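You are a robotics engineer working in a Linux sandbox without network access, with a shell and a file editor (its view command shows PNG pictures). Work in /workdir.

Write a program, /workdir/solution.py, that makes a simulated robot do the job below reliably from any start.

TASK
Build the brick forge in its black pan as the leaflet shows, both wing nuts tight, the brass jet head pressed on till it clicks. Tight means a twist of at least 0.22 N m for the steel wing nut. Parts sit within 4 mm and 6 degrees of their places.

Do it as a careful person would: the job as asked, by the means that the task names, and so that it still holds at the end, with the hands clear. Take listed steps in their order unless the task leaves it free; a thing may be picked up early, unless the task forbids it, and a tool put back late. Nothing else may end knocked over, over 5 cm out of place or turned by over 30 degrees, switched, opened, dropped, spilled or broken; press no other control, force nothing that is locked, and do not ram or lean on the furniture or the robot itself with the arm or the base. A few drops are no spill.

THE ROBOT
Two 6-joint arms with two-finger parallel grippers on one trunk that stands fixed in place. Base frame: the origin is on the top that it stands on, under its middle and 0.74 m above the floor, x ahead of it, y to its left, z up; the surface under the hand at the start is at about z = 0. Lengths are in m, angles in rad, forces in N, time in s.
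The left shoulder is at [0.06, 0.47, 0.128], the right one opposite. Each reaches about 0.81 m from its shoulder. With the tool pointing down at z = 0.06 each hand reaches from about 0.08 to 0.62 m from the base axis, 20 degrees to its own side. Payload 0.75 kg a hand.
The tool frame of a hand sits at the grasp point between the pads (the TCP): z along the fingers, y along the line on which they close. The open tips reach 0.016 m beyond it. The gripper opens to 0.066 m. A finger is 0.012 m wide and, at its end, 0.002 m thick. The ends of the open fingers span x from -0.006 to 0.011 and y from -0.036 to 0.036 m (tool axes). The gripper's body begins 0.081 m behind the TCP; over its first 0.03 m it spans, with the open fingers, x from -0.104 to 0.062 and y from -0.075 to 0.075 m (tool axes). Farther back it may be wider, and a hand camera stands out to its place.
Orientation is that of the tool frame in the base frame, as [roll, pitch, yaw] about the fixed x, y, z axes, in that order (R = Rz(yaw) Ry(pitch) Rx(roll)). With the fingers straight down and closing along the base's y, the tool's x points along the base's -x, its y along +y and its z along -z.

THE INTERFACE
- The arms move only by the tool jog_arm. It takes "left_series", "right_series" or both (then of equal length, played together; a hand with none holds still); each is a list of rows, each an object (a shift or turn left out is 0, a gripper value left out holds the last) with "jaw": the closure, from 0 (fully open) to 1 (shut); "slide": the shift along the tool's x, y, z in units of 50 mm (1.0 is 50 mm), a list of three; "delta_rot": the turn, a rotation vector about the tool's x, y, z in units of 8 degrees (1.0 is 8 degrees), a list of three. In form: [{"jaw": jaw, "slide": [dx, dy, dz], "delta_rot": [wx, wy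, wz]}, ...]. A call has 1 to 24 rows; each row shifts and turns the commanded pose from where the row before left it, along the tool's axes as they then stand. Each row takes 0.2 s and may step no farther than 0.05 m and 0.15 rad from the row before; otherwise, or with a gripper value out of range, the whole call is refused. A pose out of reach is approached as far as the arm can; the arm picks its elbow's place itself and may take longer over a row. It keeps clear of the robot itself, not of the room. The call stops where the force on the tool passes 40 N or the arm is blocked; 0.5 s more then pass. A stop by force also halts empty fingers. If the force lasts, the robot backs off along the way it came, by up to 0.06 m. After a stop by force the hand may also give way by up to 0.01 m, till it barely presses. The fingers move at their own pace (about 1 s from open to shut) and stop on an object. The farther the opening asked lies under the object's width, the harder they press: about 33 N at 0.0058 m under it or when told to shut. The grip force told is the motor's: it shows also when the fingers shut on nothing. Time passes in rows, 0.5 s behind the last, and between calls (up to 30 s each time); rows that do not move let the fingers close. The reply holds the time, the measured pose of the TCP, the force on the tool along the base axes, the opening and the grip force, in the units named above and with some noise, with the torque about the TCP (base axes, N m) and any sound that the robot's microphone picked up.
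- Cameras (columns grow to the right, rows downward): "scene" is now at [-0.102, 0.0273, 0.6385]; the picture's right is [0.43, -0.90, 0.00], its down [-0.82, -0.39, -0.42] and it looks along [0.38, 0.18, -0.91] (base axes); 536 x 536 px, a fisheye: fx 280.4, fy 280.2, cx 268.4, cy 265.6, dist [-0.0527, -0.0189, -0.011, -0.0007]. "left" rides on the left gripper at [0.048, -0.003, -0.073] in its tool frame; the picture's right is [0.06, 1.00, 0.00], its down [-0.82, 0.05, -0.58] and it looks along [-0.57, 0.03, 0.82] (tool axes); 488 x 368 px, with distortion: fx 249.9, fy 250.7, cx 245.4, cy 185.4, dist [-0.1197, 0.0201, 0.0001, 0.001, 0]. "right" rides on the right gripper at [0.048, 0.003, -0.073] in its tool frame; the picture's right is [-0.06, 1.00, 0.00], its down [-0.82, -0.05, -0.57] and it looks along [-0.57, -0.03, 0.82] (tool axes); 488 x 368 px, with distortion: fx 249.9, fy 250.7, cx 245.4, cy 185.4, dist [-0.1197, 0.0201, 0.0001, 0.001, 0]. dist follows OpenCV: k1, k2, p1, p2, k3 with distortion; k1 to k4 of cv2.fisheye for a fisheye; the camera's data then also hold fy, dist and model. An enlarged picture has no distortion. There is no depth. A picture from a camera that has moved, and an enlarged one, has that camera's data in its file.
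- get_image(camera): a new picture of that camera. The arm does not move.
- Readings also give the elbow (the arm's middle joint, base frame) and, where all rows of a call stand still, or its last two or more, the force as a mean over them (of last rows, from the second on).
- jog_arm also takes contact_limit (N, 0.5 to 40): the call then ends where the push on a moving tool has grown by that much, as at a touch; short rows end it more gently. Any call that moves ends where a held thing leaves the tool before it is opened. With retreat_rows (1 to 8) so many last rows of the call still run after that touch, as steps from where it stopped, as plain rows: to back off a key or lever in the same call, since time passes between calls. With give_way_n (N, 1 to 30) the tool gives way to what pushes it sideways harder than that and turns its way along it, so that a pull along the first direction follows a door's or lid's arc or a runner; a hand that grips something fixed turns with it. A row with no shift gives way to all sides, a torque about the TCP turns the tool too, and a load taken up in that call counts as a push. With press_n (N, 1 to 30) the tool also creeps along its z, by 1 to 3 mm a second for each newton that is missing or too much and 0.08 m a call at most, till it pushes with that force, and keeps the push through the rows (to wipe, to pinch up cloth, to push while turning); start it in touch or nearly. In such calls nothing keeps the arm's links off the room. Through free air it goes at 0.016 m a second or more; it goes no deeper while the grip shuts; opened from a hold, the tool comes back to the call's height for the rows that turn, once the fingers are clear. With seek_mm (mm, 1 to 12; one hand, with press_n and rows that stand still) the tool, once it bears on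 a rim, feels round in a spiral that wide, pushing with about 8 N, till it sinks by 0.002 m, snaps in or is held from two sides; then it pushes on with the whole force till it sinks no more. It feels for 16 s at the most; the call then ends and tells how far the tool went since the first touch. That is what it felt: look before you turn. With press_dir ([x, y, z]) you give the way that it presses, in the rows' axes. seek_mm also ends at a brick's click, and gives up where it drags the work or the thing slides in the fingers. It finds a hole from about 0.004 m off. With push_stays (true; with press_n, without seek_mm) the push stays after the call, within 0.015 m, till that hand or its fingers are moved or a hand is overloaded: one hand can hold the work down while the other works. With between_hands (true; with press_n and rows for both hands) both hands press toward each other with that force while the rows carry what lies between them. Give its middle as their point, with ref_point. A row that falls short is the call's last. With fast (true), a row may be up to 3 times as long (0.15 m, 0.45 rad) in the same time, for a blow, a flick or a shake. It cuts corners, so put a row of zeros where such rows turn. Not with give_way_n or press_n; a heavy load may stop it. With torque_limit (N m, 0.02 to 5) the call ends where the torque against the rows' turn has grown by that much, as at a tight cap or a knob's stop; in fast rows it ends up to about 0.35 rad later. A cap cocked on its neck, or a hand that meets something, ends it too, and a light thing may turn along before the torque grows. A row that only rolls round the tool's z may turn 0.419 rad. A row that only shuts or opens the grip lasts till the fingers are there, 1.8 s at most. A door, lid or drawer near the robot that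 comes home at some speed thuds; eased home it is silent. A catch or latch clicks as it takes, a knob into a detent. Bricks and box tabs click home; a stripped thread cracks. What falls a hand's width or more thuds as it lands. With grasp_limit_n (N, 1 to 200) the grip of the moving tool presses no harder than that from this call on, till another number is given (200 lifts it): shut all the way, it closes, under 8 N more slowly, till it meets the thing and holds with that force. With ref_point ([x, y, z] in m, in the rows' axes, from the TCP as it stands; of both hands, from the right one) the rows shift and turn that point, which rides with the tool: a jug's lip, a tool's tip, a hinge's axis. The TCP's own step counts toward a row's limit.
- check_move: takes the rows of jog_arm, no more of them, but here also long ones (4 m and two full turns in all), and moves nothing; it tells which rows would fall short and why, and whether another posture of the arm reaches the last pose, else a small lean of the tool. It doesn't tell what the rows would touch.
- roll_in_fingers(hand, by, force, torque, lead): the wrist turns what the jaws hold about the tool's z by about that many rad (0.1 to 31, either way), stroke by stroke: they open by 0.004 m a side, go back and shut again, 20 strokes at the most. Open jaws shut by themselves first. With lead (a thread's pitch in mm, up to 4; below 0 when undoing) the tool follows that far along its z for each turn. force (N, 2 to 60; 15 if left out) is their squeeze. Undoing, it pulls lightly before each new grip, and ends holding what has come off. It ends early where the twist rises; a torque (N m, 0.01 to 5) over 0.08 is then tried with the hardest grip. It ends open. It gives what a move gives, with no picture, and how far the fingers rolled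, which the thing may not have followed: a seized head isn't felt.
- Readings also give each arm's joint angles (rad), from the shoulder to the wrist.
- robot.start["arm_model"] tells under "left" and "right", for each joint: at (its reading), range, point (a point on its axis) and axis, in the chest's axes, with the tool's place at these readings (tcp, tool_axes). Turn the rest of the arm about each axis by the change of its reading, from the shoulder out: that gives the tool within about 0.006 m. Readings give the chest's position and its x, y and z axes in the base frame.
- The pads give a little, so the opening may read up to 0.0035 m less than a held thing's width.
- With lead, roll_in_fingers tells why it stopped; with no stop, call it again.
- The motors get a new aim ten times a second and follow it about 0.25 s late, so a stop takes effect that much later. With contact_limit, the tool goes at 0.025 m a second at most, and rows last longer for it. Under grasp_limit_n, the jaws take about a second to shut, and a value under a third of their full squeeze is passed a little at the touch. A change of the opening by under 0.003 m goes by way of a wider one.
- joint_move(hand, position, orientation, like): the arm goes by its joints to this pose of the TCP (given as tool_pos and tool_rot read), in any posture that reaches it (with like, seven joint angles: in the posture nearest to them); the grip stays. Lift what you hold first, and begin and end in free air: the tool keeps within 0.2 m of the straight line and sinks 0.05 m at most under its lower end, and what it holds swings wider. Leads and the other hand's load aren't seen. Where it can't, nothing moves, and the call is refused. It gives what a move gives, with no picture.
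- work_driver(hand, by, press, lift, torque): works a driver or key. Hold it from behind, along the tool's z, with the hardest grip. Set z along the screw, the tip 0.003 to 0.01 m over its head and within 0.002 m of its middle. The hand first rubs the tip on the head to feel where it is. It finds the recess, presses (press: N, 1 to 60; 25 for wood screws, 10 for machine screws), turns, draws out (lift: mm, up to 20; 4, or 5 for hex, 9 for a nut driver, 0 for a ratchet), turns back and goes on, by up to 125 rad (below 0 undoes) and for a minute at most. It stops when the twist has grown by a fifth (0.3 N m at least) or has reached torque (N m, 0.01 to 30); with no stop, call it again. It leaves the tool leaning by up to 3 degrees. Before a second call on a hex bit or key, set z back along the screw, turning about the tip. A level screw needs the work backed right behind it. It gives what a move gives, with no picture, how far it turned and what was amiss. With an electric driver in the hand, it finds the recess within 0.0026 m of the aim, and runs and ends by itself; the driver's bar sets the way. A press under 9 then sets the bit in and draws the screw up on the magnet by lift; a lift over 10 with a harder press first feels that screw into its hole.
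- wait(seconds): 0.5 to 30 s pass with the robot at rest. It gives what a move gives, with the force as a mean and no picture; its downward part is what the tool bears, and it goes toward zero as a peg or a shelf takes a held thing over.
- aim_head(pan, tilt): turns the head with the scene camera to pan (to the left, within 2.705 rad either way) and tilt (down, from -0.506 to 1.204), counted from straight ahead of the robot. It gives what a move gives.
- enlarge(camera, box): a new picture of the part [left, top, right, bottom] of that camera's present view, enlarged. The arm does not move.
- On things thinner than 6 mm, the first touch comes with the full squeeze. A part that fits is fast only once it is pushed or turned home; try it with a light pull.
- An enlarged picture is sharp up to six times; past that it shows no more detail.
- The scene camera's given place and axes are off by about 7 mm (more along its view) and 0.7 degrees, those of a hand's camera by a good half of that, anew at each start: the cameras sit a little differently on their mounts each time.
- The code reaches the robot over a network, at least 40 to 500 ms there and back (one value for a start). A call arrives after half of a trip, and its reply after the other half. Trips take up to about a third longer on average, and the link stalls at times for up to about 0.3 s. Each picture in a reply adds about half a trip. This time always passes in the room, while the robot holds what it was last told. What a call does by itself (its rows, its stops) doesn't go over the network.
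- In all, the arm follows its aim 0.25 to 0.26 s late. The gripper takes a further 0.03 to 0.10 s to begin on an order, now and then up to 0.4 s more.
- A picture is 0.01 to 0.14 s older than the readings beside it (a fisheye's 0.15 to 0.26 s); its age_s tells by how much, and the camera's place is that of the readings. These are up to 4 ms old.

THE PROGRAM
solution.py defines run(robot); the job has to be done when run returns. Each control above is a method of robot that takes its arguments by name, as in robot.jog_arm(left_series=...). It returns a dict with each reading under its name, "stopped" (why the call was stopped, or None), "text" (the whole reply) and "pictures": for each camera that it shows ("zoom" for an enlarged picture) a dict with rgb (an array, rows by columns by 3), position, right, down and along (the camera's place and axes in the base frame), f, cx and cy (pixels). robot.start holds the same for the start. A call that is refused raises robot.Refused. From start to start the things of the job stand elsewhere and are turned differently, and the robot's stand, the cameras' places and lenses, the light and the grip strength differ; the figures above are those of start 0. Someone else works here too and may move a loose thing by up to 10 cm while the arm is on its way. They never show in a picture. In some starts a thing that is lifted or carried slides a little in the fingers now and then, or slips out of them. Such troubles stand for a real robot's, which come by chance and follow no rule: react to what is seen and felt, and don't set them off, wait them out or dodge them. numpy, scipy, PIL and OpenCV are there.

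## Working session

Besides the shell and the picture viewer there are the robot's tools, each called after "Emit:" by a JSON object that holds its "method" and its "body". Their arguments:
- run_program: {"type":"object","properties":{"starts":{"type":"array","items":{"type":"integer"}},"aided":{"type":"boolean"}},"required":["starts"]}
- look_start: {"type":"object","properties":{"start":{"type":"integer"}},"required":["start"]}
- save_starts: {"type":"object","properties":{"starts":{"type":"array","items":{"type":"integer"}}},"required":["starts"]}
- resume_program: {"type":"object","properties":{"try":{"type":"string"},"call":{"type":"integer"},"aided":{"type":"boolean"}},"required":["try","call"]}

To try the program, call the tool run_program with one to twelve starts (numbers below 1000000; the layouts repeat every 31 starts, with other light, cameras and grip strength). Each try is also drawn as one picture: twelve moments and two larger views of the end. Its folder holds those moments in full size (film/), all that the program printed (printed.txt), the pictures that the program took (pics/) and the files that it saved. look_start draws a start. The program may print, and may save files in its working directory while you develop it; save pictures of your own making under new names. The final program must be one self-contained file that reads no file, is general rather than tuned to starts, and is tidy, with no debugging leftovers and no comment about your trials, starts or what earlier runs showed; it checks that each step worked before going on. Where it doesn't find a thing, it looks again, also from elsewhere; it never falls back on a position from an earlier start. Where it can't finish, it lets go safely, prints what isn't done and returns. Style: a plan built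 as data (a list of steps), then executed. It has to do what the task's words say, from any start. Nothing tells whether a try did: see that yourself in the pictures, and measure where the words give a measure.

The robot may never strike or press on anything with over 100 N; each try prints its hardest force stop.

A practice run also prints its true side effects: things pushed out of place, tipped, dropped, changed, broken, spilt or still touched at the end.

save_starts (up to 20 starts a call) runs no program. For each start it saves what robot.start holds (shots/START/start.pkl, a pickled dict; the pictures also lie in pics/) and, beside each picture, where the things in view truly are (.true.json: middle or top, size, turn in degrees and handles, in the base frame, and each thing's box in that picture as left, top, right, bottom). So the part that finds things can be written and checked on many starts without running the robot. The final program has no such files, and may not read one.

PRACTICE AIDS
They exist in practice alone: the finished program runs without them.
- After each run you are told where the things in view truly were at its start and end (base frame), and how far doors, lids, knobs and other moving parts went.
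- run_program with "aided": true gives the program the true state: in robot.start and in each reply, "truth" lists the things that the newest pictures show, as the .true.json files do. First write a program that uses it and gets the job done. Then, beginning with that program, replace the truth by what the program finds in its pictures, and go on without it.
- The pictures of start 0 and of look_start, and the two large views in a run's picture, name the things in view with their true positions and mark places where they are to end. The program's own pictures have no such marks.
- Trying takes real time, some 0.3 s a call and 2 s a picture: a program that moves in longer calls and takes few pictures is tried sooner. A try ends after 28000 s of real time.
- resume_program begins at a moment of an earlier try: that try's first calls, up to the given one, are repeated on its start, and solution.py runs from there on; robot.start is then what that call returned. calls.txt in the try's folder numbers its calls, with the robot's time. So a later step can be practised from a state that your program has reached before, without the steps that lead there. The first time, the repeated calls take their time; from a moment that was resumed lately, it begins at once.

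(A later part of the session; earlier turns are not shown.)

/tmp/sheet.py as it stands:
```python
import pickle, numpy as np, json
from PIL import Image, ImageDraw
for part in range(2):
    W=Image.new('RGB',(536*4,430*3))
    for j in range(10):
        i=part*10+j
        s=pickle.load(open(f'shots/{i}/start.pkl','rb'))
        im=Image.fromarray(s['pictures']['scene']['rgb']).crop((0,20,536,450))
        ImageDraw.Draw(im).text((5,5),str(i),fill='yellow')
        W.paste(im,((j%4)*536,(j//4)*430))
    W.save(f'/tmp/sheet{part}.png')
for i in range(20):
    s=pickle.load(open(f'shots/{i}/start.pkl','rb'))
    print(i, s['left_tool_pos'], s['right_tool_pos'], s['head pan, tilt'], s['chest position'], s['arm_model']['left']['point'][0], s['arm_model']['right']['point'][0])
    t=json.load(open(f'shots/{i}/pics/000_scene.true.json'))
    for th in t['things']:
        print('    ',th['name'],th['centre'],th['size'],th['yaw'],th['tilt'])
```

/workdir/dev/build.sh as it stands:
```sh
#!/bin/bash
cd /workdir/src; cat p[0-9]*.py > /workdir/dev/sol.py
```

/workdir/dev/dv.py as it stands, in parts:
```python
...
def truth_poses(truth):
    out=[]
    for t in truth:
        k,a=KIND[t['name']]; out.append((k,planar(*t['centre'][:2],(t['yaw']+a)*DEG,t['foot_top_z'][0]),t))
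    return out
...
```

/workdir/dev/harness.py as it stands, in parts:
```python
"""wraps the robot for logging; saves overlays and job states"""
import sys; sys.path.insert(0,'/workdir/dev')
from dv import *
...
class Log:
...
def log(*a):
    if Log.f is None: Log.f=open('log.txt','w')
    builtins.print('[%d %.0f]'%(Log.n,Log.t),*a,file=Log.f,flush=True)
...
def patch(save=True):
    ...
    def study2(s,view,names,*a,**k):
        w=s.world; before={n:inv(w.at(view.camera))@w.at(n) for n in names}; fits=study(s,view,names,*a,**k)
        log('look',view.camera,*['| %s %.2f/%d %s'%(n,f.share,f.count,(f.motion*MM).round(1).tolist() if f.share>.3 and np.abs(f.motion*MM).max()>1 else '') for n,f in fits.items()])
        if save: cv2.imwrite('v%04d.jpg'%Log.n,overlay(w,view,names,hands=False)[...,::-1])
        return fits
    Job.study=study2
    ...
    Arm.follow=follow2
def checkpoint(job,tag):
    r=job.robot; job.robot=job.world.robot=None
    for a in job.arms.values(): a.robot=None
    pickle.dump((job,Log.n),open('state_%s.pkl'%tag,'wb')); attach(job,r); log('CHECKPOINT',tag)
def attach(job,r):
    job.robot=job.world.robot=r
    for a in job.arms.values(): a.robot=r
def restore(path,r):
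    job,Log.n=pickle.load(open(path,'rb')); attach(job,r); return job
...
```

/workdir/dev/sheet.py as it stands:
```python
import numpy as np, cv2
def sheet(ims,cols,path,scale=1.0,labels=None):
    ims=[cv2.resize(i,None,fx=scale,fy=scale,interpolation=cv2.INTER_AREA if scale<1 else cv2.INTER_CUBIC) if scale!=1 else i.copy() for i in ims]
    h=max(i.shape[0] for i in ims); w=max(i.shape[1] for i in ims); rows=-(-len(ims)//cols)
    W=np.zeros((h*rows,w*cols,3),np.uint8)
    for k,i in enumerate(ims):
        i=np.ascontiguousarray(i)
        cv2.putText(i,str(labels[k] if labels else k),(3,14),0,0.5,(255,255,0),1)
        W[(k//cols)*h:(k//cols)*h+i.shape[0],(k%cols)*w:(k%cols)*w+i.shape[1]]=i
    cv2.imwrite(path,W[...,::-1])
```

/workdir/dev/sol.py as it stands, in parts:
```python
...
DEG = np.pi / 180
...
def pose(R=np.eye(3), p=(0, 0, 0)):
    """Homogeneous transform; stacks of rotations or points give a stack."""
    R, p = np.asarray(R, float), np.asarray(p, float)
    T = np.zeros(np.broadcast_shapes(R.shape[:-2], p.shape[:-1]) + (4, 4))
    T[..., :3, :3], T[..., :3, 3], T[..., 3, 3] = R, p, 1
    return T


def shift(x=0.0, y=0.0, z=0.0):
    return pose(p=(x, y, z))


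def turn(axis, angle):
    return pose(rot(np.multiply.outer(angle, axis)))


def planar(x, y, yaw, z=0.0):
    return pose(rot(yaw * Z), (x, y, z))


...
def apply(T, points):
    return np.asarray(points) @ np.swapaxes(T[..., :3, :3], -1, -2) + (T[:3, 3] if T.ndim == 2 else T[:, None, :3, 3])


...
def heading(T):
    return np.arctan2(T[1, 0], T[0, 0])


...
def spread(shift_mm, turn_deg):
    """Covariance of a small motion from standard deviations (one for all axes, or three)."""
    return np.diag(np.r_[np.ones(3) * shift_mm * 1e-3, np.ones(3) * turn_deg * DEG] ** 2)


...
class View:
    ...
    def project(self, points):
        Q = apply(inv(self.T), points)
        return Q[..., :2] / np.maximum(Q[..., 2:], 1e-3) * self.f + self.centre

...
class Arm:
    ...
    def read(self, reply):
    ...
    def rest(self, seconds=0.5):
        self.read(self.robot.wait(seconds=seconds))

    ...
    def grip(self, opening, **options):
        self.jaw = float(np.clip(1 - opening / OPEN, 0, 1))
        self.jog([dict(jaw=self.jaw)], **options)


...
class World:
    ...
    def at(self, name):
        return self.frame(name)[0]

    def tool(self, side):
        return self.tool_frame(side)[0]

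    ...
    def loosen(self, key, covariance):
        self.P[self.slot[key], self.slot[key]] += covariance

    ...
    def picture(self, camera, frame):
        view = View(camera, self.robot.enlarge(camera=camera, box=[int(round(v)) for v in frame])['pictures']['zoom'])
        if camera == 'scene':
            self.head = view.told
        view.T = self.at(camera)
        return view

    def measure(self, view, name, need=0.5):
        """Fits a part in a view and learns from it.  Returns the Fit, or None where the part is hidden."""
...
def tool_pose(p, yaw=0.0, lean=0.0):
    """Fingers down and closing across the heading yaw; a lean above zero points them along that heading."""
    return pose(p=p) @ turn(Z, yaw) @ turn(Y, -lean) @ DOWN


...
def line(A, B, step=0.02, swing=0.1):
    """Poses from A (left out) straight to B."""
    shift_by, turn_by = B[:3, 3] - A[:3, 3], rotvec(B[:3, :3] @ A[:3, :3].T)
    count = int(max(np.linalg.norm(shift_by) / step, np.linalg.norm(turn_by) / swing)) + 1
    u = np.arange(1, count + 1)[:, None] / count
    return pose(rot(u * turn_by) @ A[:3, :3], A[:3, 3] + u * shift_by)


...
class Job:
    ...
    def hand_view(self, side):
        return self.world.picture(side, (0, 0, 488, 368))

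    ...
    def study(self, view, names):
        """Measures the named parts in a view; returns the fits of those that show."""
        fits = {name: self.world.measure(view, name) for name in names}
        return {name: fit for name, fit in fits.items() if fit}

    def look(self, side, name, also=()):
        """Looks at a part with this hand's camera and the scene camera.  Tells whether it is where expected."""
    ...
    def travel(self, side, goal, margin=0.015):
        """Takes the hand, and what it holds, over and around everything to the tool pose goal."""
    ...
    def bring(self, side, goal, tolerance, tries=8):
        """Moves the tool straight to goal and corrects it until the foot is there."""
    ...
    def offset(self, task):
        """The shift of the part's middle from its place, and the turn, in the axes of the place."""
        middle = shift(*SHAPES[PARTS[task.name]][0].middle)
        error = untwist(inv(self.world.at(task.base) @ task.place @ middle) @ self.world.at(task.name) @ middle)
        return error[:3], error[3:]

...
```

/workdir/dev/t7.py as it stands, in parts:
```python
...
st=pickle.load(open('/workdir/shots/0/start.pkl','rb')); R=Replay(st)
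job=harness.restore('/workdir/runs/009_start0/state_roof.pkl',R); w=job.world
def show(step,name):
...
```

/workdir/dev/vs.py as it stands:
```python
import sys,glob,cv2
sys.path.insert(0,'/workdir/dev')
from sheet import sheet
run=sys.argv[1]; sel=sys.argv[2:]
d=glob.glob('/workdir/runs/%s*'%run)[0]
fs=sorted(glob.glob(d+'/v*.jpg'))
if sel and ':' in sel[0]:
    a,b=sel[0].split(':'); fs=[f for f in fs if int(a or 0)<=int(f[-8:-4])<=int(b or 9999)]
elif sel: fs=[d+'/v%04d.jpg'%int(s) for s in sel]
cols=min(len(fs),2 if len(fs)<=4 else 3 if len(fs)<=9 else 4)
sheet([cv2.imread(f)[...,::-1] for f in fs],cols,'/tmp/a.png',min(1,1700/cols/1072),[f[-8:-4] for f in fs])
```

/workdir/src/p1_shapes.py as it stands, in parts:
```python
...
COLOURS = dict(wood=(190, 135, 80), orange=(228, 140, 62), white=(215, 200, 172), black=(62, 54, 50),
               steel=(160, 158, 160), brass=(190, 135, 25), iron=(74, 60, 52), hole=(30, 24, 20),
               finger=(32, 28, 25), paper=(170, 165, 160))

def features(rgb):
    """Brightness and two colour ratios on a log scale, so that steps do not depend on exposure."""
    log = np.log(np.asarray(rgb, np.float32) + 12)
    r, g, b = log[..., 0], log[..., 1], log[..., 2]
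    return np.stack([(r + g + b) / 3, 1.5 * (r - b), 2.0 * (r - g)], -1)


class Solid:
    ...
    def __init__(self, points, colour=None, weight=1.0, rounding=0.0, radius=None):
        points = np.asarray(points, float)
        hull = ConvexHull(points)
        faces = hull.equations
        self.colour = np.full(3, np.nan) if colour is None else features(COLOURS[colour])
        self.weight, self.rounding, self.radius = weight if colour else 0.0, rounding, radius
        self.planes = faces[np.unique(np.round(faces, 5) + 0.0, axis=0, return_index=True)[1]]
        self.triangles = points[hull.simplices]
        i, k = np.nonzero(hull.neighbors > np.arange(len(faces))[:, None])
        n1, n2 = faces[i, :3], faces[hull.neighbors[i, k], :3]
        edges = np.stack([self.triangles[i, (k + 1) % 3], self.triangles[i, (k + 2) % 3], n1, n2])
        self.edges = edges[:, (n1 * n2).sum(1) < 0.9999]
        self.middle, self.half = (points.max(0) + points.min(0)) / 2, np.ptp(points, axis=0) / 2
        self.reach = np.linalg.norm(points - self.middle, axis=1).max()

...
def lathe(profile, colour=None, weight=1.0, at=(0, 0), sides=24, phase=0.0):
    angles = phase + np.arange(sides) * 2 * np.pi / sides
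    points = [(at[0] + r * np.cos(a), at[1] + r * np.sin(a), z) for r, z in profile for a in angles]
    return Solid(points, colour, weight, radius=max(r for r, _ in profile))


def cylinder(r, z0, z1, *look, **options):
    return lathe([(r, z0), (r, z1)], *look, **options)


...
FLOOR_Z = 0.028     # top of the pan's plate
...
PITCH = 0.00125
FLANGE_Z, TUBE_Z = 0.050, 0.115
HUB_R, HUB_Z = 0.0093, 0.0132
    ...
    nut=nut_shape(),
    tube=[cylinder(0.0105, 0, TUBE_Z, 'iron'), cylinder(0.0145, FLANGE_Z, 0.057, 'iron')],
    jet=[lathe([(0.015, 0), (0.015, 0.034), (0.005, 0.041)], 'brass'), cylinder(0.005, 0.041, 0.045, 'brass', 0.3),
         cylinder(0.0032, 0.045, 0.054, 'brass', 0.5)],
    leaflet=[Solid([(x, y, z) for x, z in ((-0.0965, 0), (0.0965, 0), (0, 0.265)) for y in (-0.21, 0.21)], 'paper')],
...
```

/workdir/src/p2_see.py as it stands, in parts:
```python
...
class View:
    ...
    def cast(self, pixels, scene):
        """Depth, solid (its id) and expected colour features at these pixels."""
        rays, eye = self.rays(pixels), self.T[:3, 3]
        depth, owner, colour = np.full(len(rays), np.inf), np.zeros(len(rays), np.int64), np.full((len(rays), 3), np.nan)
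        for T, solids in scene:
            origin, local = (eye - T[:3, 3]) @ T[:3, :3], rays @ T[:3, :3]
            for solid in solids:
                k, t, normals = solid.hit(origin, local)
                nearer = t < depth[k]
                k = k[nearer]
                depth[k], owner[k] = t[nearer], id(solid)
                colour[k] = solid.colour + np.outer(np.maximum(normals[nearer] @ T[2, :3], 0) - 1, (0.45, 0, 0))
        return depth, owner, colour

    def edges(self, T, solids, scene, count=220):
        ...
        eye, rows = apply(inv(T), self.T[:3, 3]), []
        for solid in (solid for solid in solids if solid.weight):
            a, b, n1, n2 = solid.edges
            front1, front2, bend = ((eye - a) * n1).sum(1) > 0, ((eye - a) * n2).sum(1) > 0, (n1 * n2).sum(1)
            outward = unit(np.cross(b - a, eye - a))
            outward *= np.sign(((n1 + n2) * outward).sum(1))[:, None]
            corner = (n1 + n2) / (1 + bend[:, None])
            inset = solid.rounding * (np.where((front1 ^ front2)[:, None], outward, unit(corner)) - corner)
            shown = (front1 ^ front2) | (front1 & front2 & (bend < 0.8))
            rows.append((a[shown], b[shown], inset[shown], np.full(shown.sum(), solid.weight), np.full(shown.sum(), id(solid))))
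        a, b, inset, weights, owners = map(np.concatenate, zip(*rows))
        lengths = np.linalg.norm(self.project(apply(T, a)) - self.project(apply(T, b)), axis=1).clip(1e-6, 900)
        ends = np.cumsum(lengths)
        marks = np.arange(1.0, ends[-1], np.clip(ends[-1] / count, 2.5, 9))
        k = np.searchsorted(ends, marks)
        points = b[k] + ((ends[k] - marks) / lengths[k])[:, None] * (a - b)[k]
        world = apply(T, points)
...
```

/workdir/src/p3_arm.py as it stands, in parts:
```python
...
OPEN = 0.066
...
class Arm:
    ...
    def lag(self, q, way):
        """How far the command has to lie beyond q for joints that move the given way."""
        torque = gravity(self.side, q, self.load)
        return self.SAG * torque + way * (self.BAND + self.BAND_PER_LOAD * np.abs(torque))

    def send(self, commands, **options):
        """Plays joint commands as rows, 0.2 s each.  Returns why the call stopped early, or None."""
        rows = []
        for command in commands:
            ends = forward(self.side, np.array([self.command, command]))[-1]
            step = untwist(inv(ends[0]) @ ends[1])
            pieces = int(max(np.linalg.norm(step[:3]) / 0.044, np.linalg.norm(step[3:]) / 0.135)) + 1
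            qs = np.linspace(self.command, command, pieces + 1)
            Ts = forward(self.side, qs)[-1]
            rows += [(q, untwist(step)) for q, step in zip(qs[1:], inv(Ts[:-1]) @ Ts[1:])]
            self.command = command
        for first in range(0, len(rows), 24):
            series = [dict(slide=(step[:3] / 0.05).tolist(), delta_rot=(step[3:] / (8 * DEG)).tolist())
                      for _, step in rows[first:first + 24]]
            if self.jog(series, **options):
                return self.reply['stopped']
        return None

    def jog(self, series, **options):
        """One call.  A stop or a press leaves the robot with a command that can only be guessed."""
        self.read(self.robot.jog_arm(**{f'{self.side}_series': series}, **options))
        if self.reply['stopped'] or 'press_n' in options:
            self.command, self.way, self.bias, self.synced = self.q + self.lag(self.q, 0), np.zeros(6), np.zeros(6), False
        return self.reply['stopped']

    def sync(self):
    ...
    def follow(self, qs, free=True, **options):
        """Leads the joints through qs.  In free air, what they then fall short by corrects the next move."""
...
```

```bash
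cd /workdir; python3 dev/vs.py 016 256 264 268 269 279 319 325 334 338
```

```text
(no output)
```

View /tmp/a.png

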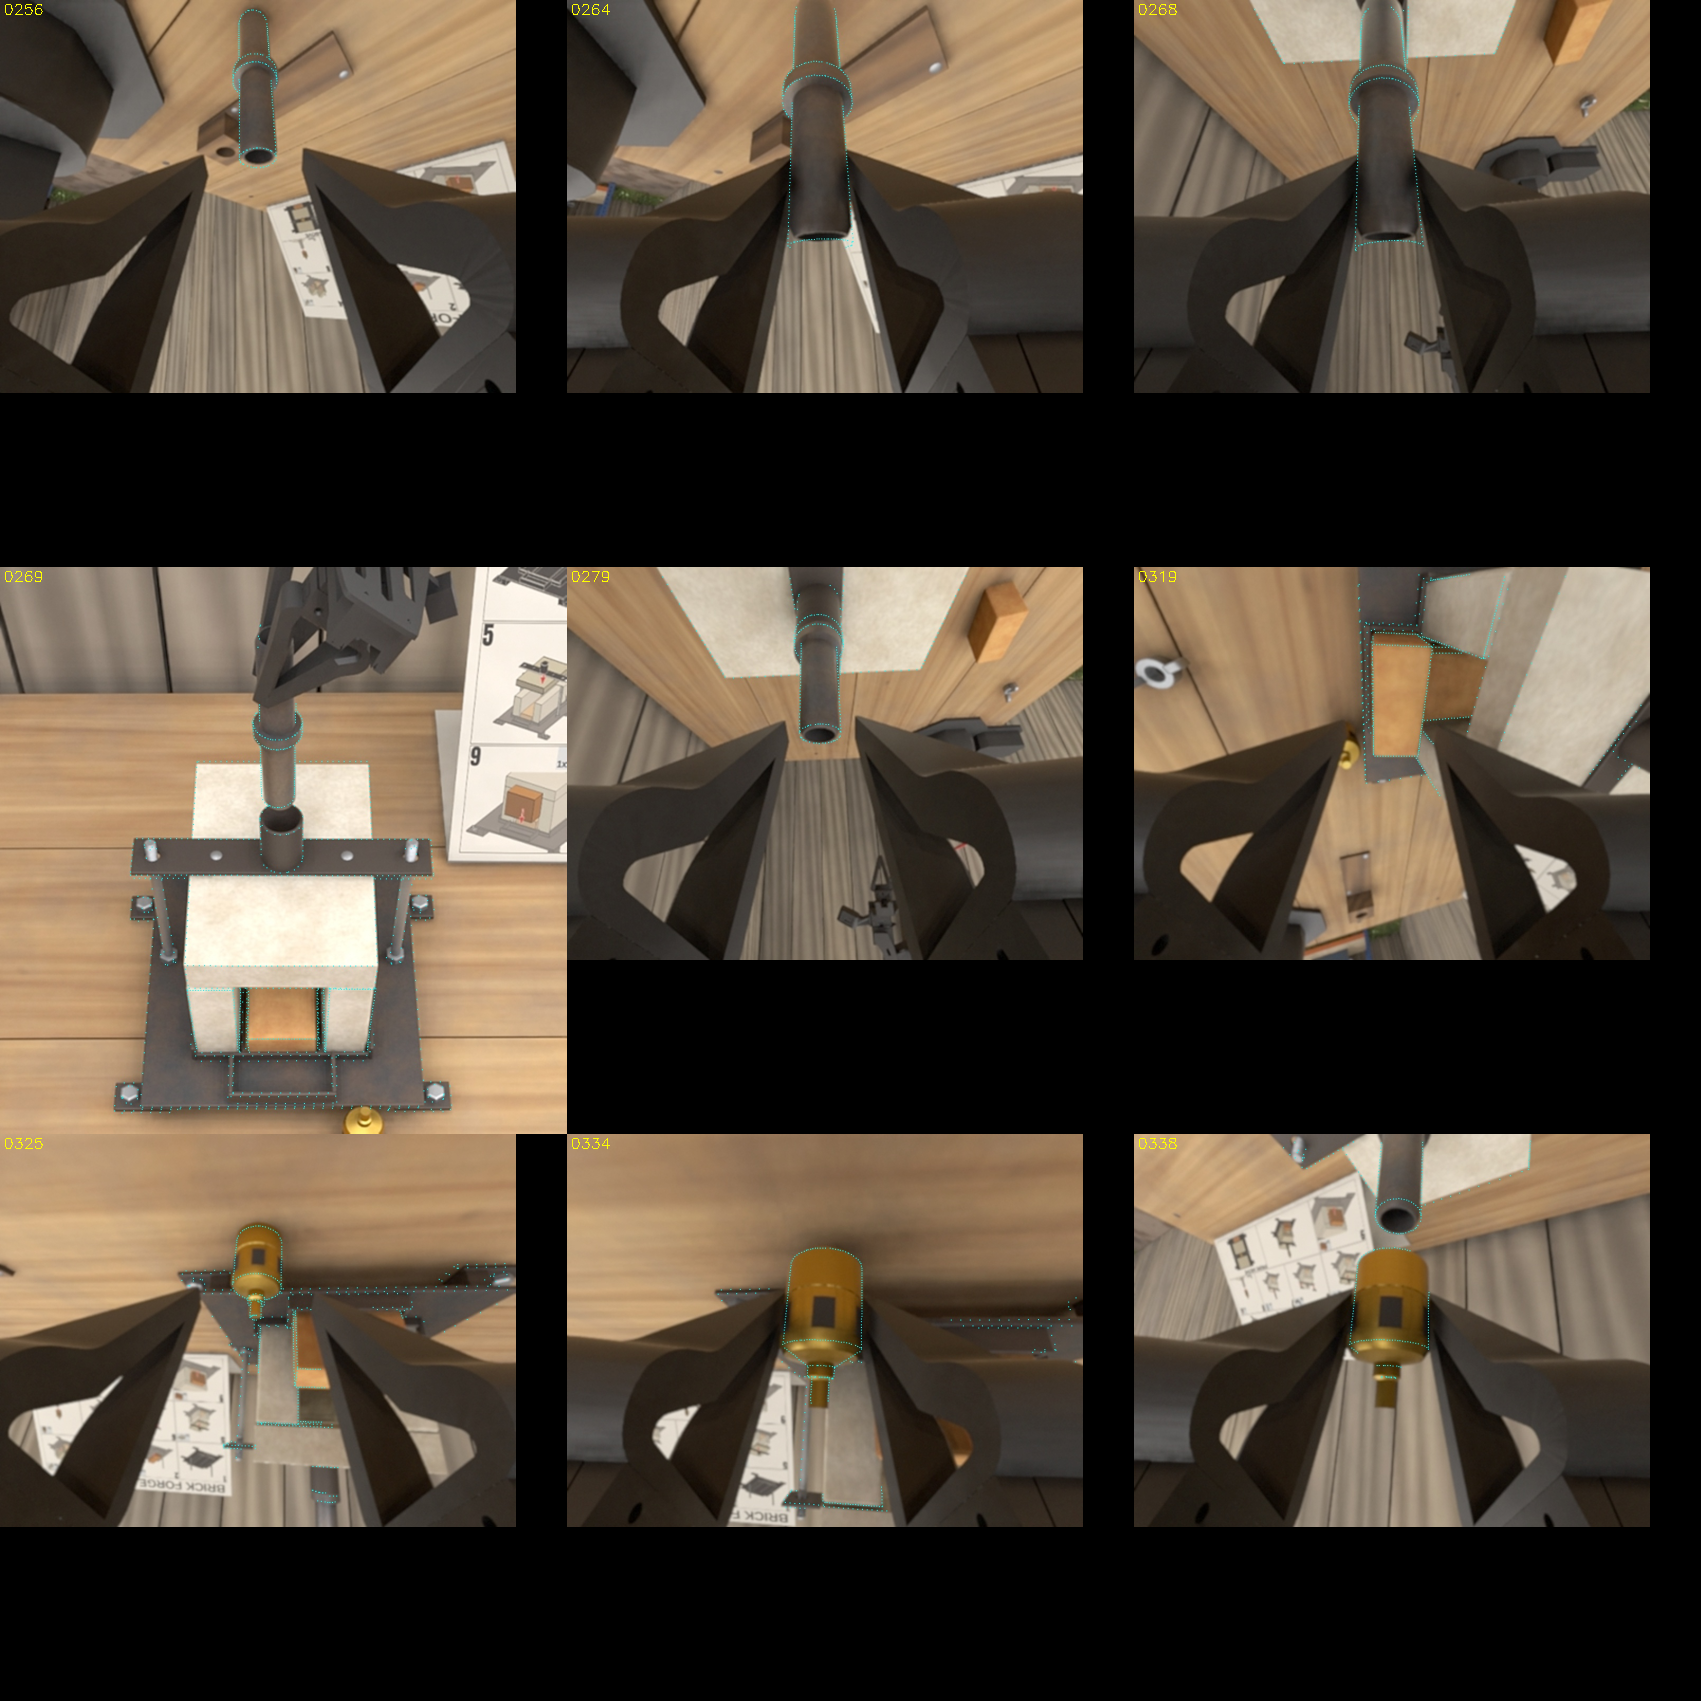

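```bash
cd /workdir; df -h /workdir | tail -1; du -sh runs; python3 - <<'EOF'
p='dev/harness.py'; s=open(p).read()
s=s.replace("""        w=s.world; before={n:inv(w.at(view.camera))@w.at(n) for n in names}; fits=study(s,view,names,*a,**k)
""","""        w=s.world
        if save: snapshot(s,view,names)
        fits=study(s,view,names,*a,**k)
""")
s=s.replace("def checkpoint(job,tag):","""def snapshot(job,view,names):
    r=job.robot; attach(job,None); rgb=view.rgb; lens=job.lens; job.lens={k:v for k,v in lens.items() if k!='rgb'}
    view.rgb=cv2.imencode('.jpg',rgb,[cv2.IMWRITE_JPEG_QUALITY,98,cv2.IMWRITE_JPEG_SAMPLING_FACTOR,cv2.IMWRITE_JPEG_SAMPLING_FACTOR_444])[1]
    pickle.dump((job,view,names),open('s%04d.pkl'%Log.n,'wb')); view.rgb=rgb; attach(job,r)
def snap(run,n):
    job,view,names=pickle.load(open(glob.glob('/workdir/runs/%s*'%run)[0]+'/s%04d.pkl'%n,'rb')); view.rgb=cv2.imdecode(view.rgb,1); view.T=job.world.at(view.camera); return job,view,names
def checkpoint(job,tag):""")
s=s.replace("    r=job.robot; job.robot=job.world.robot=None\n    for a in job.arms.values(): a.robot=None\n","    r=job.robot; attach(job,None)\n")
s=s.replace("def attach(job,r):\n    job.robot=job.world.robot=r\n    for a in job.arms.values(): a.robot=r\n","def attach(job,r):\n    job.robot=job.world.robot=r\n    for a in job.arms.values(): a.robot=r; a.reply={k:v for k,v in a.reply.items() if k!='pictures'}\n")
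open(p,'w').write(s)
EOF
cat > solution.py <<'EOF'
import sys; sys.path.insert(0,'/workdir/dev')
from harness import *
patch()
def zoom(job,side,name,wd,z):
    w=job.world; v=job.hand_view(side); job.study(v,[name]); c=v.project(apply(w.at(name),[(0,0,z)]))[0]; c=np.clip(c,(wd/2,wd*.38),(488-wd/2,368-wd*.38))
    v=w.picture(side,np.r_[c-(wd/2,wd*.377),c+(wd/2,wd*.377)]); job.study(v,[name])
@guarded
def run(robot):
    job=restore('/workdir/runs/009_start0/state_roof.pkl',robot); w=job.world
    for a in job.arms.values(): a.rest(); a.synced=False
    job.arms['right'].grip(OPEN)
    p=w.at('tube')[:3,3]
    for yaw in (1.6,):
        d=rot(yaw*Z)@X; job.travel('right',tool_pose(p-.1*d+.075*Z,yaw,.7),.02); zoom(job,'right','tube',230,.06)
    p=w.at('jet')[:3,3]
    for yaw in (1.7,):
        d=rot(yaw*Z)@X; job.travel('right',tool_pose(p-.06*d+.045*Z,yaw,.7),.012); zoom(job,'right','jet',140,.027)
EOF
```

```text
/dev/vda        252G  1.7G   80G   3% /
271M	runs
```

Emit:
{"method": "resume_program", "body": {"try": "009_start0", "call": 248, "aided": true}}

```text
start 0: the program ran to its end; ended at 417 s after 18 calls; force stops 0; side effects: none; picture: runs/017_start0/film.png
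truly, at the start (base frame, m): orange hearth tile middle [0.443, 0.178, 0.013], turned 71.0 degrees; back wall brick middle [0.579, 0.315, 0.043], turned -83.0 degrees; long wall brick middle [0.308, 0.299, 0.043], turned -101.0 degrees; long wall brick middle [0.291, 0.393, 0.043], turned -93.0 degrees; orange door brick middle [0.165, 0.109, 0.028], turned 103.0 degrees; forge roof middle [0.355, -0.26, 0.031], turned 173.0 degrees; burner tube middle [0.168, -0.312, 0.058], turned -127.0 degrees; steel wing nut middle [0.117, 0.005, 0.013], turned 21.0 degrees; steel wing nut middle [0.027, 0.262, 0.013], turned -72.0 degrees; brass jet head middle [0.233, -0.058, 0.027], turned -38.0 degrees; leaflet middle [0.601, -0.355, 0.133], turned -91.0 degrees
truly, at the end (base frame, m): orange hearth tile middle [0.369, 0.001, 0.041], turned 90.0 degrees; long wall brick middle [0.37, -0.047, 0.071], turned -90.0 degrees; long wall brick middle [0.369, 0.048, 0.071], turned -90.0 degrees; orange door brick middle [0.165, 0.109, 0.028], turned 103.0 degrees; forge roof middle [0.386, 0.0, 0.144], turned -90.0 degrees; burner tube middle [0.168, -0.312, 0.058], turned -127.0 degrees; steel wing nut middle [0.117, 0.005, 0.013], turned 21.0 degrees; steel wing nut middle [0.027, 0.262, 0.013], turned -72.0 degrees; brass jet head middle [0.233, -0.058, 0.027], turned -38.0 degrees; leaflet middle [0.601, -0.355, 0.133], turned -91.0 degrees
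cpu 2 sim 416 calls 266
```

```bash
cd /workdir; cat runs/017_start0/log.txt | cut -c1-200; python3 dev/vs.py 017
```

```text
[256 396]   mv right 73 err [-1.0, -0.2, -0.0, -0.2, 0.1, 0.1] F [2.2, -1.2, 1.1] 
[257 398] TEXT right hand out of reach, approached as far as the arm can: row 5 (row 5: the arm would meet the robot's body; short by 0.011 m and 0.0 rad)
[257 398]   mv right 6 err [0.7, 1.0, -30.9, 0.1, -0.1, -0.1] F [-0.4, -0.9, 2.9] 
[258 398] look right | tube 0.91/105 [2.2, -2.8, 0.2, -0.2, -0.2, 0.1]
[259 398] look right | tube 0.89/145 
[260 400]   mv right 4 err [-11.7, 1.9, -2.5, -1.2, 0.2, 0.4] F [0.0, 0.0, -2.5] 
[263 414]   mv right 57 err [-5.1, 10.2, 12.9, 3.1, 2.7, -0.0] F [-2.0, -2.7, -1.0] 
[264 416]   mv right 7 err [-1.5, 20.3, 2.3, 3.9, 1.7, 1.6] F [0.8, 0.4, 1.2] 
[265 416] look right | jet 0.91/82 [-1.0, -0.1, 1.2, 0.0, 0.0, 0.2]
[266 416] look right | jet 0.58/128 
```

View /tmp/a.png

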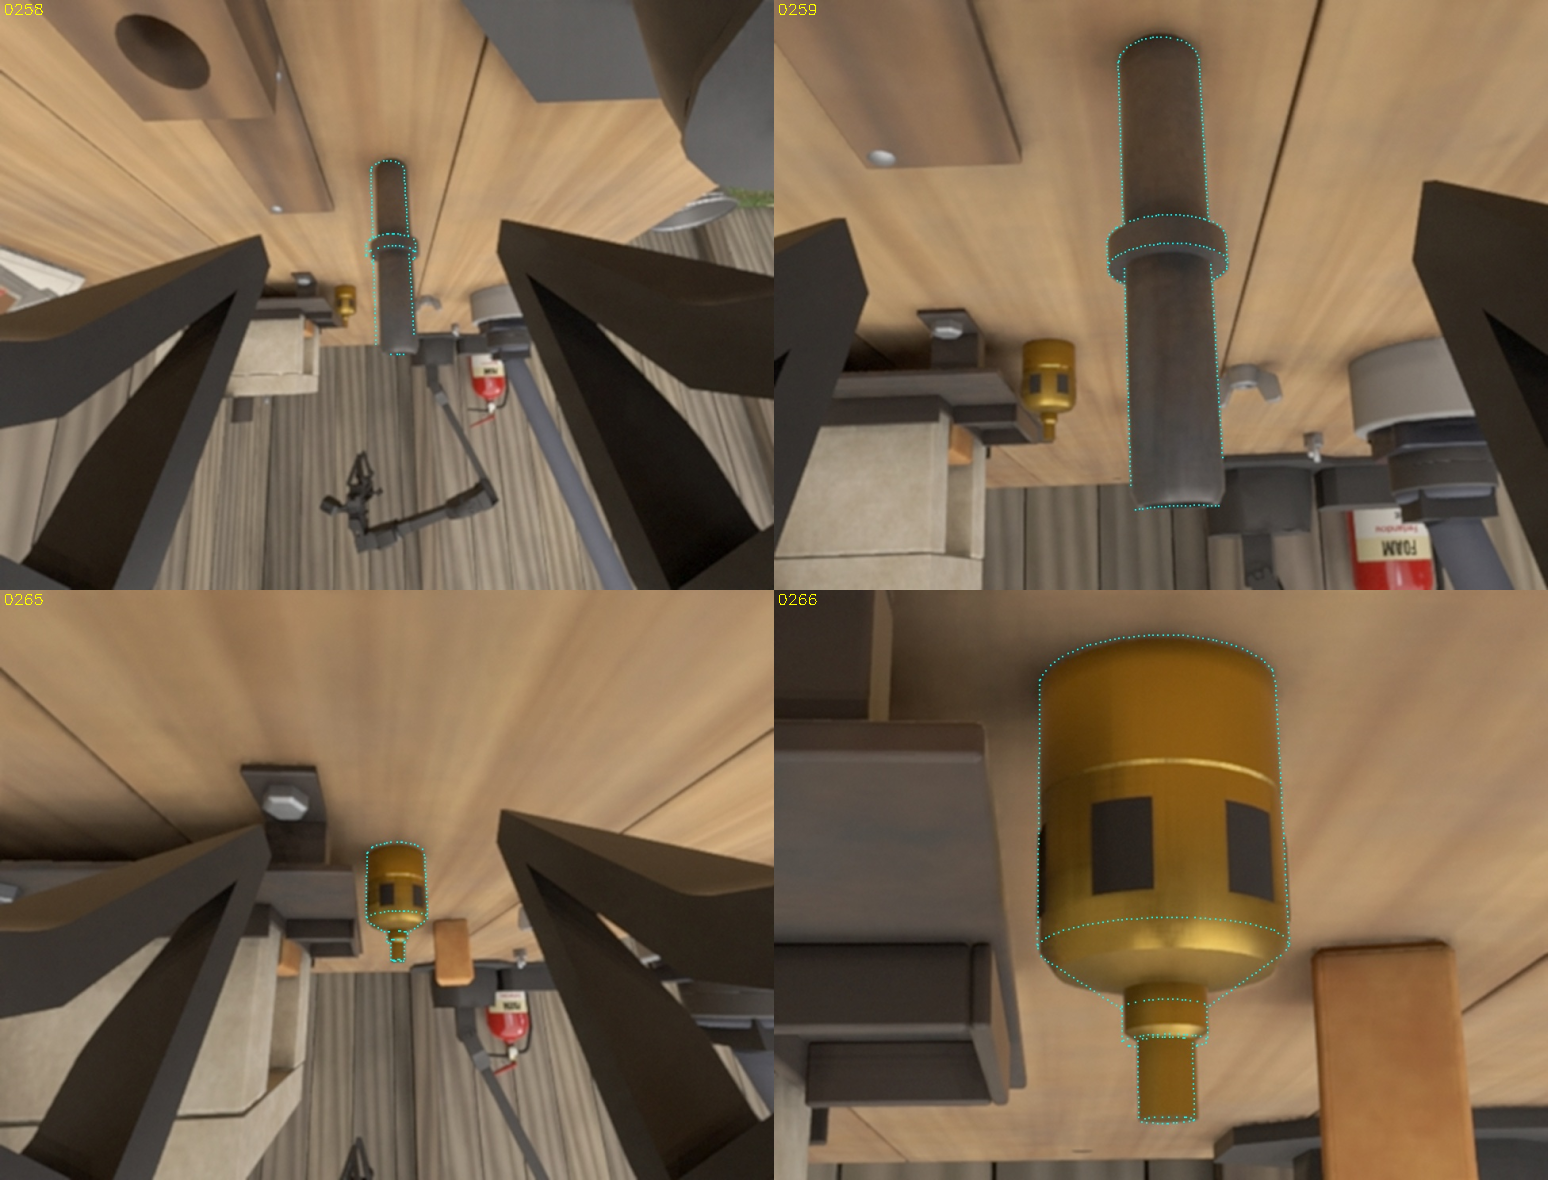

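```bash
cd /workdir/dev; cat > /tmp/n2.py <<'EOF'
import sys; sys.path.insert(0,'/workdir/dev')
from harness import *
ims=[]
for n,name,sc,H in ((266,'jet',14000,.06),(259,'tube',7000,.12)):
    job,v,_=snap('017',n); w=job.world; w.measure(v,name); v.T=w.at(v.camera); T=w.at(name)
    eye=apply(inv(T),v.T[:3,3]); T=T@turn(Z,np.arctan2(eye[1],eye[0])+np.pi/2); eye=apply(inv(T),v.T[:3,3]); print(eye*1e3)
    xs=np.arange(-.02,.02,1/sc); zs=np.arange(H,-.008*14000/sc,-1/sc)
    P=np.stack(np.broadcast_arrays(xs[None],0,zs[:,None]),-1)
    px=v.project(apply(T,P.reshape(-1,3))).reshape(len(zs),len(xs),2).astype(np.float32)
    im=cv2.remap(v.rgb,px,None,cv2.INTER_CUBIC); im=np.clip((im.astype(float)-20)*1.6,0,255).astype(np.uint8)
    for x in np.arange(-.015,.016,.005): im[::4,int((x+.02)*sc)]=(0,255,255)
    for z in np.arange(0,H-.001,.005): im[int((H-z)*sc),::4]=(0,255,255)
    ims.append(im)
sheet(ims,2,'/tmp/a.png')
EOF
python3 /tmp/n2.py
```

```text
[   0.   -158.08   71.06]
[   0.   -180.22  130.64]
```

View /tmp/a.png

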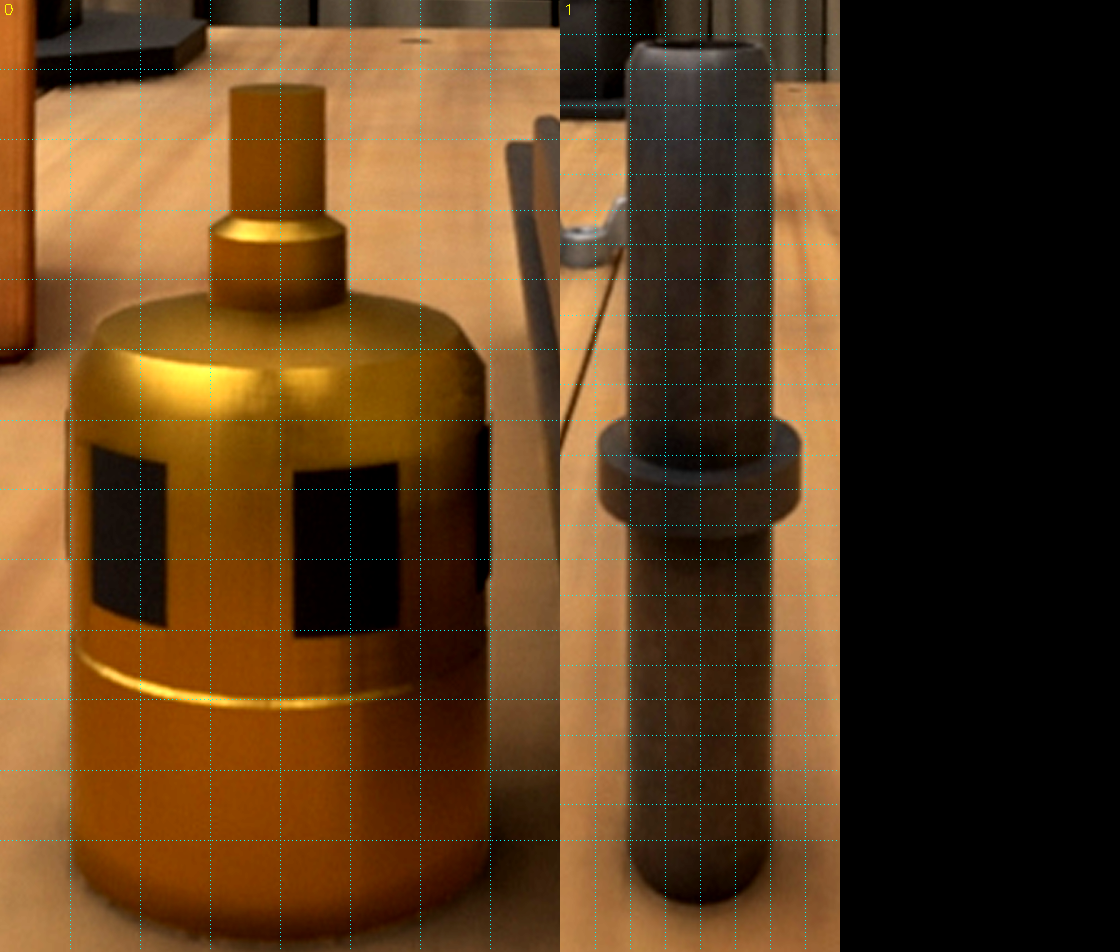

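```bash
cd /workdir; python3 - <<'EOF'
p='src/p1_shapes.py'; s=open(p).read()
s=s.replace("FLANGE_Z, TUBE_Z = 0.050, 0.115","FLANGE_Z, TUBE_Z = 0.052, 0.115")
s=s.replace("""    tube=[cylinder(0.0105, 0, TUBE_Z, 'iron'), cylinder(0.0145, FLANGE_Z, 0.057, 'iron')],
    jet=[lathe([(0.015, 0), (0.015, 0.034), (0.005, 0.041)], 'brass'), cylinder(0.005, 0.041, 0.045, 'brass', 0.3),
         cylinder(0.0032, 0.045, 0.054, 'brass', 0.5)],""","""    tube=[lathe([(0.0095, 0), (0.0104, 0.002), (0.0104, TUBE_Z - 0.0032), (0.009, TUBE_Z)], 'iron'),
          cylinder(0.0145, FLANGE_Z, 0.0585, 'iron')],
    jet=[lathe([(0.0144, 0), (0.015, 0.0006), (0.0148, 0.033), (0.013, 0.0368), (0.0048, 0.0388)], 'brass'),
         lathe([(0.0048, 0.038), (0.0048, 0.0435), (0.0034, 0.0448)], 'brass'), cylinder(0.0034, 0.044, 0.054, 'brass')],""")
s=s.replace("finger=(32, 28, 25), paper=(170, 165, 160))","finger=(32, 28, 25), paper=(170, 165, 160), room=(110, 100, 88))")
s=s.replace("""        self.weight, self.rounding, self.radius = weight if colour else 0.0, rounding, radius
""","""        self.weight, self.rounding, self.radius = weight if colour else 0.0, rounding, radius
        self.matt = colour != 'brass'       # highlights hide the creases of a shiny piece
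""")
open(p,'w').write(s)
p='src/p2_see.py'; s=open(p).read()
s=s.replace("(front1 & front2 & (bend < 0.8))","(front1 & front2 & (bend < 0.8) & solid.matt)")
s=s.replace("""        depth, owner, colour = np.full(len(rays), np.inf), np.zeros(len(rays), np.int64), np.full((len(rays), 3), np.nan)
""","""        depth, owner = np.full(len(rays), np.inf), np.zeros(len(rays), np.int64)
        colour = np.tile(features(COLOURS['room']), (len(rays), 1))
""")
open(p,'w').write(s)
p='src/p3_arm.py'; s=open(p).read()
s=s.replace("""            if self.jog(series, **options):
                return self.reply['stopped']
        return None
""","""            stopped = self.jog(series, **options)
            if stopped:
                return stopped
        return None
""")
s=s.replace("""        \"\"\"One call.  A stop or a press leaves the robot with a command that can only be guessed.\"\"\"
        self.read(self.robot.jog_arm(**{f'{self.side}_series': series}, **options))
        if self.reply['stopped'] or 'press_n' in options:
            self.command, self.way, self.bias, self.synced = self.q + self.lag(self.q, 0), np.zeros(6), np.zeros(6), False
        return self.reply['stopped']
""","""        \"\"\"One call.  After a stop, the robot's command can only be guessed.\"\"\"
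        self.read(self.robot.jog_arm(**{f'{self.side}_series': series}, **options))
        stopped = self.reply['stopped'] or ('short of reach' if 'out of reach' in self.reply['text'] else None)
        if stopped:
            self.command, self.way, self.bias, self.synced = self.q + self.lag(self.q, 0), np.zeros(6), np.zeros(6), False
        return stopped
""")
open(p,'w').write(s)
EOF
python3 - <<'EOF'
import pickle
r=pickle.load(open('/workdir/runs/016_start0/recs.pkl','rb'))[0]
for n,name,k,rep in r:
    if n==360: print(rep.keys()); print(rep['text'][-400:]); print({a:b for a,b in rep.items() if 'heard' in a or 'sound' in a})
r=pickle.load(open('/workdir/runs/017_start0/recs.pkl','rb'))[0]
for n,name,k,rep in r:
    if n in(251,252,257): print(n,name,k if name!='jog_arm' else '',rep['stopped'],rep['text'][-500:])
EOF
bash dev/build.sh; cat > solution.py <<'EOF'
import sys; sys.path.insert(0,'/workdir/dev')
from harness import *
patch()
def tr(robot,key):
    log('TRUTH',[(t['centre'],t['yaw'],t['tilt'],t['foot_top_z']) for t in robot.truth if key in t['name']])
def off(job,t): log('off',t.name,job.offset(t)[0]*1e3,job.offset(t)[1]/DEG)
@guarded
def run(robot):
    job=restore('/workdir/runs/016_start0/state_door.pkl',robot); w=job.world
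    for a in job.arms.values(): a.rest()
    t=job.task; side=t.side; arm=job.arms[side]
    job.look(side,'door',['pan']); tr(robot,'door')
    arm.grip(0)
    R=w.tool(side)[:3,:3]; P=w.at('pan')
    def tips(p): return pose(R,p)@shift(-.003,0,-.016)
    top=apply(w.at('door'),(0,0,.055)); end=apply(P,(-.1125,0,FLOOR_Z+.055-.008))
    job.bring(side,tips(top+.006*Z),.001)
    job.follow(side,line(w.tool(side),tips(top-.003*Z),.003),free=False)
    job.hand_view(side); tr(robot,'door')
    for T in line(tips(top-.003*Z),tips(end),.004):
        job.follow(side,T[None],free=False); job.hand_view(side); tr(robot,'door')
    job.follow(side,line(w.tool(side),w.tool(side)@shift(z=-.04),.008)); arm.grip(OPEN)
    w.loosen('door',spread(3,8)); job.look(side,'door',['pan']); off(job,t._replace(place=planar(-.1125,0,heading(t.place),FLOOR_Z))); tr(robot,'door')
EOF
```

```text
dict_keys(['stopped', 'text', 'time_s', 'left_tool_pos', 'left_tool_rot', 'left_contact_force', 'left_torque', 'left_opening', 'left_gripper_force', 'left_joint angles', 'left_elbow', 'right_tool_pos', 'right_tool_rot', 'right_contact_force', 'right_torque', 'right_opening', 'right_gripper_force', 'right_joint angles', 'right_elbow', "left joints allow a turn about the tool's z of", 'chest position', 'chest axes', 'head pan, tilt', 'heard', 'truth'])
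_torque: [0.01, 0.01, -0.03]
right_opening: 0.0286
right_gripper_force: 0.1
right_joint angles: [-0.178, -0.407, 0.0, 1.662, 0.01, 1.855, 0.028]
right_elbow: [-0.0031, -0.4557, 0.4256]
left joints allow a turn about the tool's z of: [3.665, -2.269]
chest position: [-0.0001, 0.0002, 0.1281]
chest axes: [[1.0, 0.0, 0.0002], [0.0, 1.0, 0.0], [-0.0002, 0.0, 1.0]]
head pan, tilt: [0.0, 1.1]
heard: snap
{'heard': 'snap'}
251 jog_arm  None 42]
right_tool_rot: [3.098, 0.375, -2.654]
right_contact_force: [3.4, 4.6, 1.3]
right_mean force: [2.71, 4.49, 0.37]
right_torque: [0.0, 0.03, 0.01]
right_opening: 0.0657
right_gripper_force: 0.0
right_joint angles: [1.04, 0.497, 0.0, 0.918, -0.157, 1.384, 0.546]
right_elbow: [0.1601, -0.3036, 0.3641]
right joints allow a turn about the tool's z of: [2.443, -3.491]
chest position: [-0.0001, 0.0002, 0.1281]
chest axes: [[1.0, 0.0, 0.0], [0.0, 1.0, 0.0], [0.0, 0.0, 1.0]]
head pan, tilt: [0.0, 1.1]
252 joint_move {'hand': 'right', 'position': [0.36783571775079527, -0.005114718700898246, 0.24700607942103092], 'orientation': [3.0748626419263108, 0.41328397917650483, -2.65887693906836], 'like': [1.04, 0.497, 0.0, 0.918, -0.157, 1.384, 0.546]} None 65, 0.03, 1.895, 0.038]
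left_elbow: [-0.005, 0.4587, 0.4273]
right_tool_pos: [0.3697, -0.0042, 0.2244]
right_tool_rot: [3.096, 0.375, -2.655]
right_contact_force: [2.9, 4.8, 1.1]
right_torque: [-0.03, 0.04, -0.01]
right_opening: 0.0657
right_gripper_force: 0.1
right_joint angles: [1.04, 0.496, 0.0, 0.918, -0.157, 1.384, 0.546]
right_elbow: [0.1601, -0.3036, 0.3641]
chest position: [-0.0001, 0.0002, 0.1281]
chest axes: [[1.0, 0.0, 0.0], [0.0, 1.0, 0.0], [0.0, 0.0, 1.0]]
head pan, tilt: [0.0, 1.1]
257 jog_arm  None .12, 0.05]
right_opening: 0.0657
right_gripper_force: 0.1
right_joint angles: [-0.559, -0.628, 0.0, 2.707, 0.567, 1.489, -2.314]
right_elbow: [-0.0493, -0.402, 0.41]
right hand out of reach, approached as far as the arm can: row 5 (row 5: the arm would meet the robot's body; short by 0.011 m and 0.0 rad)
right joints allow a turn about the tool's z of: [1.222, 0.0]
chest position: [-0.0001, 0.0002, 0.1281]
chest axes: [[1.0, 0.0, 0.0], [0.0, 1.0, 0.0], [0.0, 0.0, 1.0]]
head pan, tilt: [0.0, 1.1]
```

Emit:
{"method": "resume_program", "body": {"try": "016_start0", "call": 320, "aided": true}}

```text
start 0: the program ran to its end; ended at 509 s after 19 calls; force stops 0; side effects: none; picture: runs/018_start0/film.png
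truly, at the start (base frame, m): orange hearth tile middle [0.443, 0.178, 0.013], turned 71.0 degrees; back wall brick middle [0.579, 0.315, 0.043], turned -83.0 degrees; long wall brick middle [0.308, 0.299, 0.043], turned -101.0 degrees; long wall brick middle [0.291, 0.393, 0.043], turned -93.0 degrees; orange door brick middle [0.165, 0.109, 0.028], turned 103.0 degrees; forge roof middle [0.355, -0.26, 0.031], turned 173.0 degrees; burner tube middle [0.168, -0.312, 0.058], turned -127.0 degrees; steel wing nut middle [0.117, 0.005, 0.013], turned 21.0 degrees; steel wing nut middle [0.027, 0.262, 0.013], turned -72.0 degrees; brass jet head middle [0.233, -0.058, 0.027], turned -38.0 degrees; leaflet middle [0.601, -0.355, 0.133], turned -91.0 degrees
truly, at the end (base frame, m): orange hearth tile middle [0.369, 0.001, 0.041], turned 90.0 degrees; long wall brick middle [0.37, -0.047, 0.071], turned -90.0 degrees; long wall brick middle [0.369, 0.048, 0.071], turned -90.0 degrees; orange door brick middle [0.275, -0.001, 0.056], turned 90.0 degrees; forge roof middle [0.387, 0.0, 0.144], turned -90.0 degrees; burner tube middle [0.387, 0.0, 0.18], turned 1.0 degrees; steel wing nut middle [0.117, 0.005, 0.013], turned 21.0 degrees; steel wing nut middle [0.027, 0.262, 0.013], turned -72.0 degrees; brass jet head middle [0.233, -0.058, 0.027], turned -38.0 degrees; leaflet middle [0.601, -0.355, 0.133], turned -91.0 degrees
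cpu 4 sim 508 calls 339
```

```bash
cd /workdir; cat runs/018_start0/log.txt | cut -c1-200
```

```text
[323 494] look left | pan 0.82/69  | tile 0.76/24  | first wall 0.87/14  | second wall 0.57/46  | roof 0.74/44  | door 0.93/124 
[324 494] look scene | pan 0.76/131  | roof 1.00/16 
[324 494] TRUTH [([0.271, -0.001, 0.058], 90.0, 12, [0.028, 0.088])]
[326 499]   mv left 4 err [0.9, 0.4, -2.7, 0.3, 0.1, 0.1] F [-0.5, 0.1, 1.1] 
[327 500]   mv left 1 err [0.2, 0.4, -1.4, 0.2, 0.2, 0.1] F [0.7, 0.1, 2.3] 
[328 502]   mv left 4 err [-0.2, 1.2, -4.0, 0.1, 0.1, 0.0] F [-1.0, -1.4, 11.4] contact
[329 502] TRUTH [([0.271, -0.001, 0.058], 90.0, 11, [0.028, 0.088])]
[330 503]   mv left 1 err [-3.1, 0.9, -4.7, 0.5, 0.3, -0.2] F [1.1, -1.4, 5.8] contact
[331 503] TRUTH [([0.274, -0.001, 0.056], 90.0, 3, [0.028, 0.084])]
[332 504]   mv left 1 err [-2.5, 0.6, -6.4, 0.4, 0.4, 0.0] F [-0.7, 1.2, 6.7] contact
[333 504] TRUTH [([0.275, -0.001, 0.056], 90.0, 0, [0.028, 0.083])]
[334 504]   mv left 1 err [0.5, 0.7, -8.3, 0.4, 0.4, 0.1] F [-2.0, 2.2, 8.6] contact
[335 504] TRUTH [([0.275, -0.001, 0.056], 90.0, 0, [0.028, 0.083])]
[336 506]   mv left 6 err [-1.0, -0.5, 3.9, -0.6, -0.3, -0.1] F [0.7, -0.4, -2.9] 
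[338 508] look left | pan 0.89/64  | tile 0.47/27  | first wall 0.87/16  | second wall 0.47/30  | roof 0.75/60  | door 0.64/126 [-0.2, -0.7, -2.0, 2.6, -0.1, -0.1]
[339 508] look scene | pan 0.76/135  | second wall 0.71/11  | door 0.50/43 
[339 508] off door [-0.97  1.   -0.27] [-9.14 -0.32  0.07]
[339 508] TRUTH [([0.275, -0.001, 0.056], 90.0, 0, [0.028, 0.083])]
```

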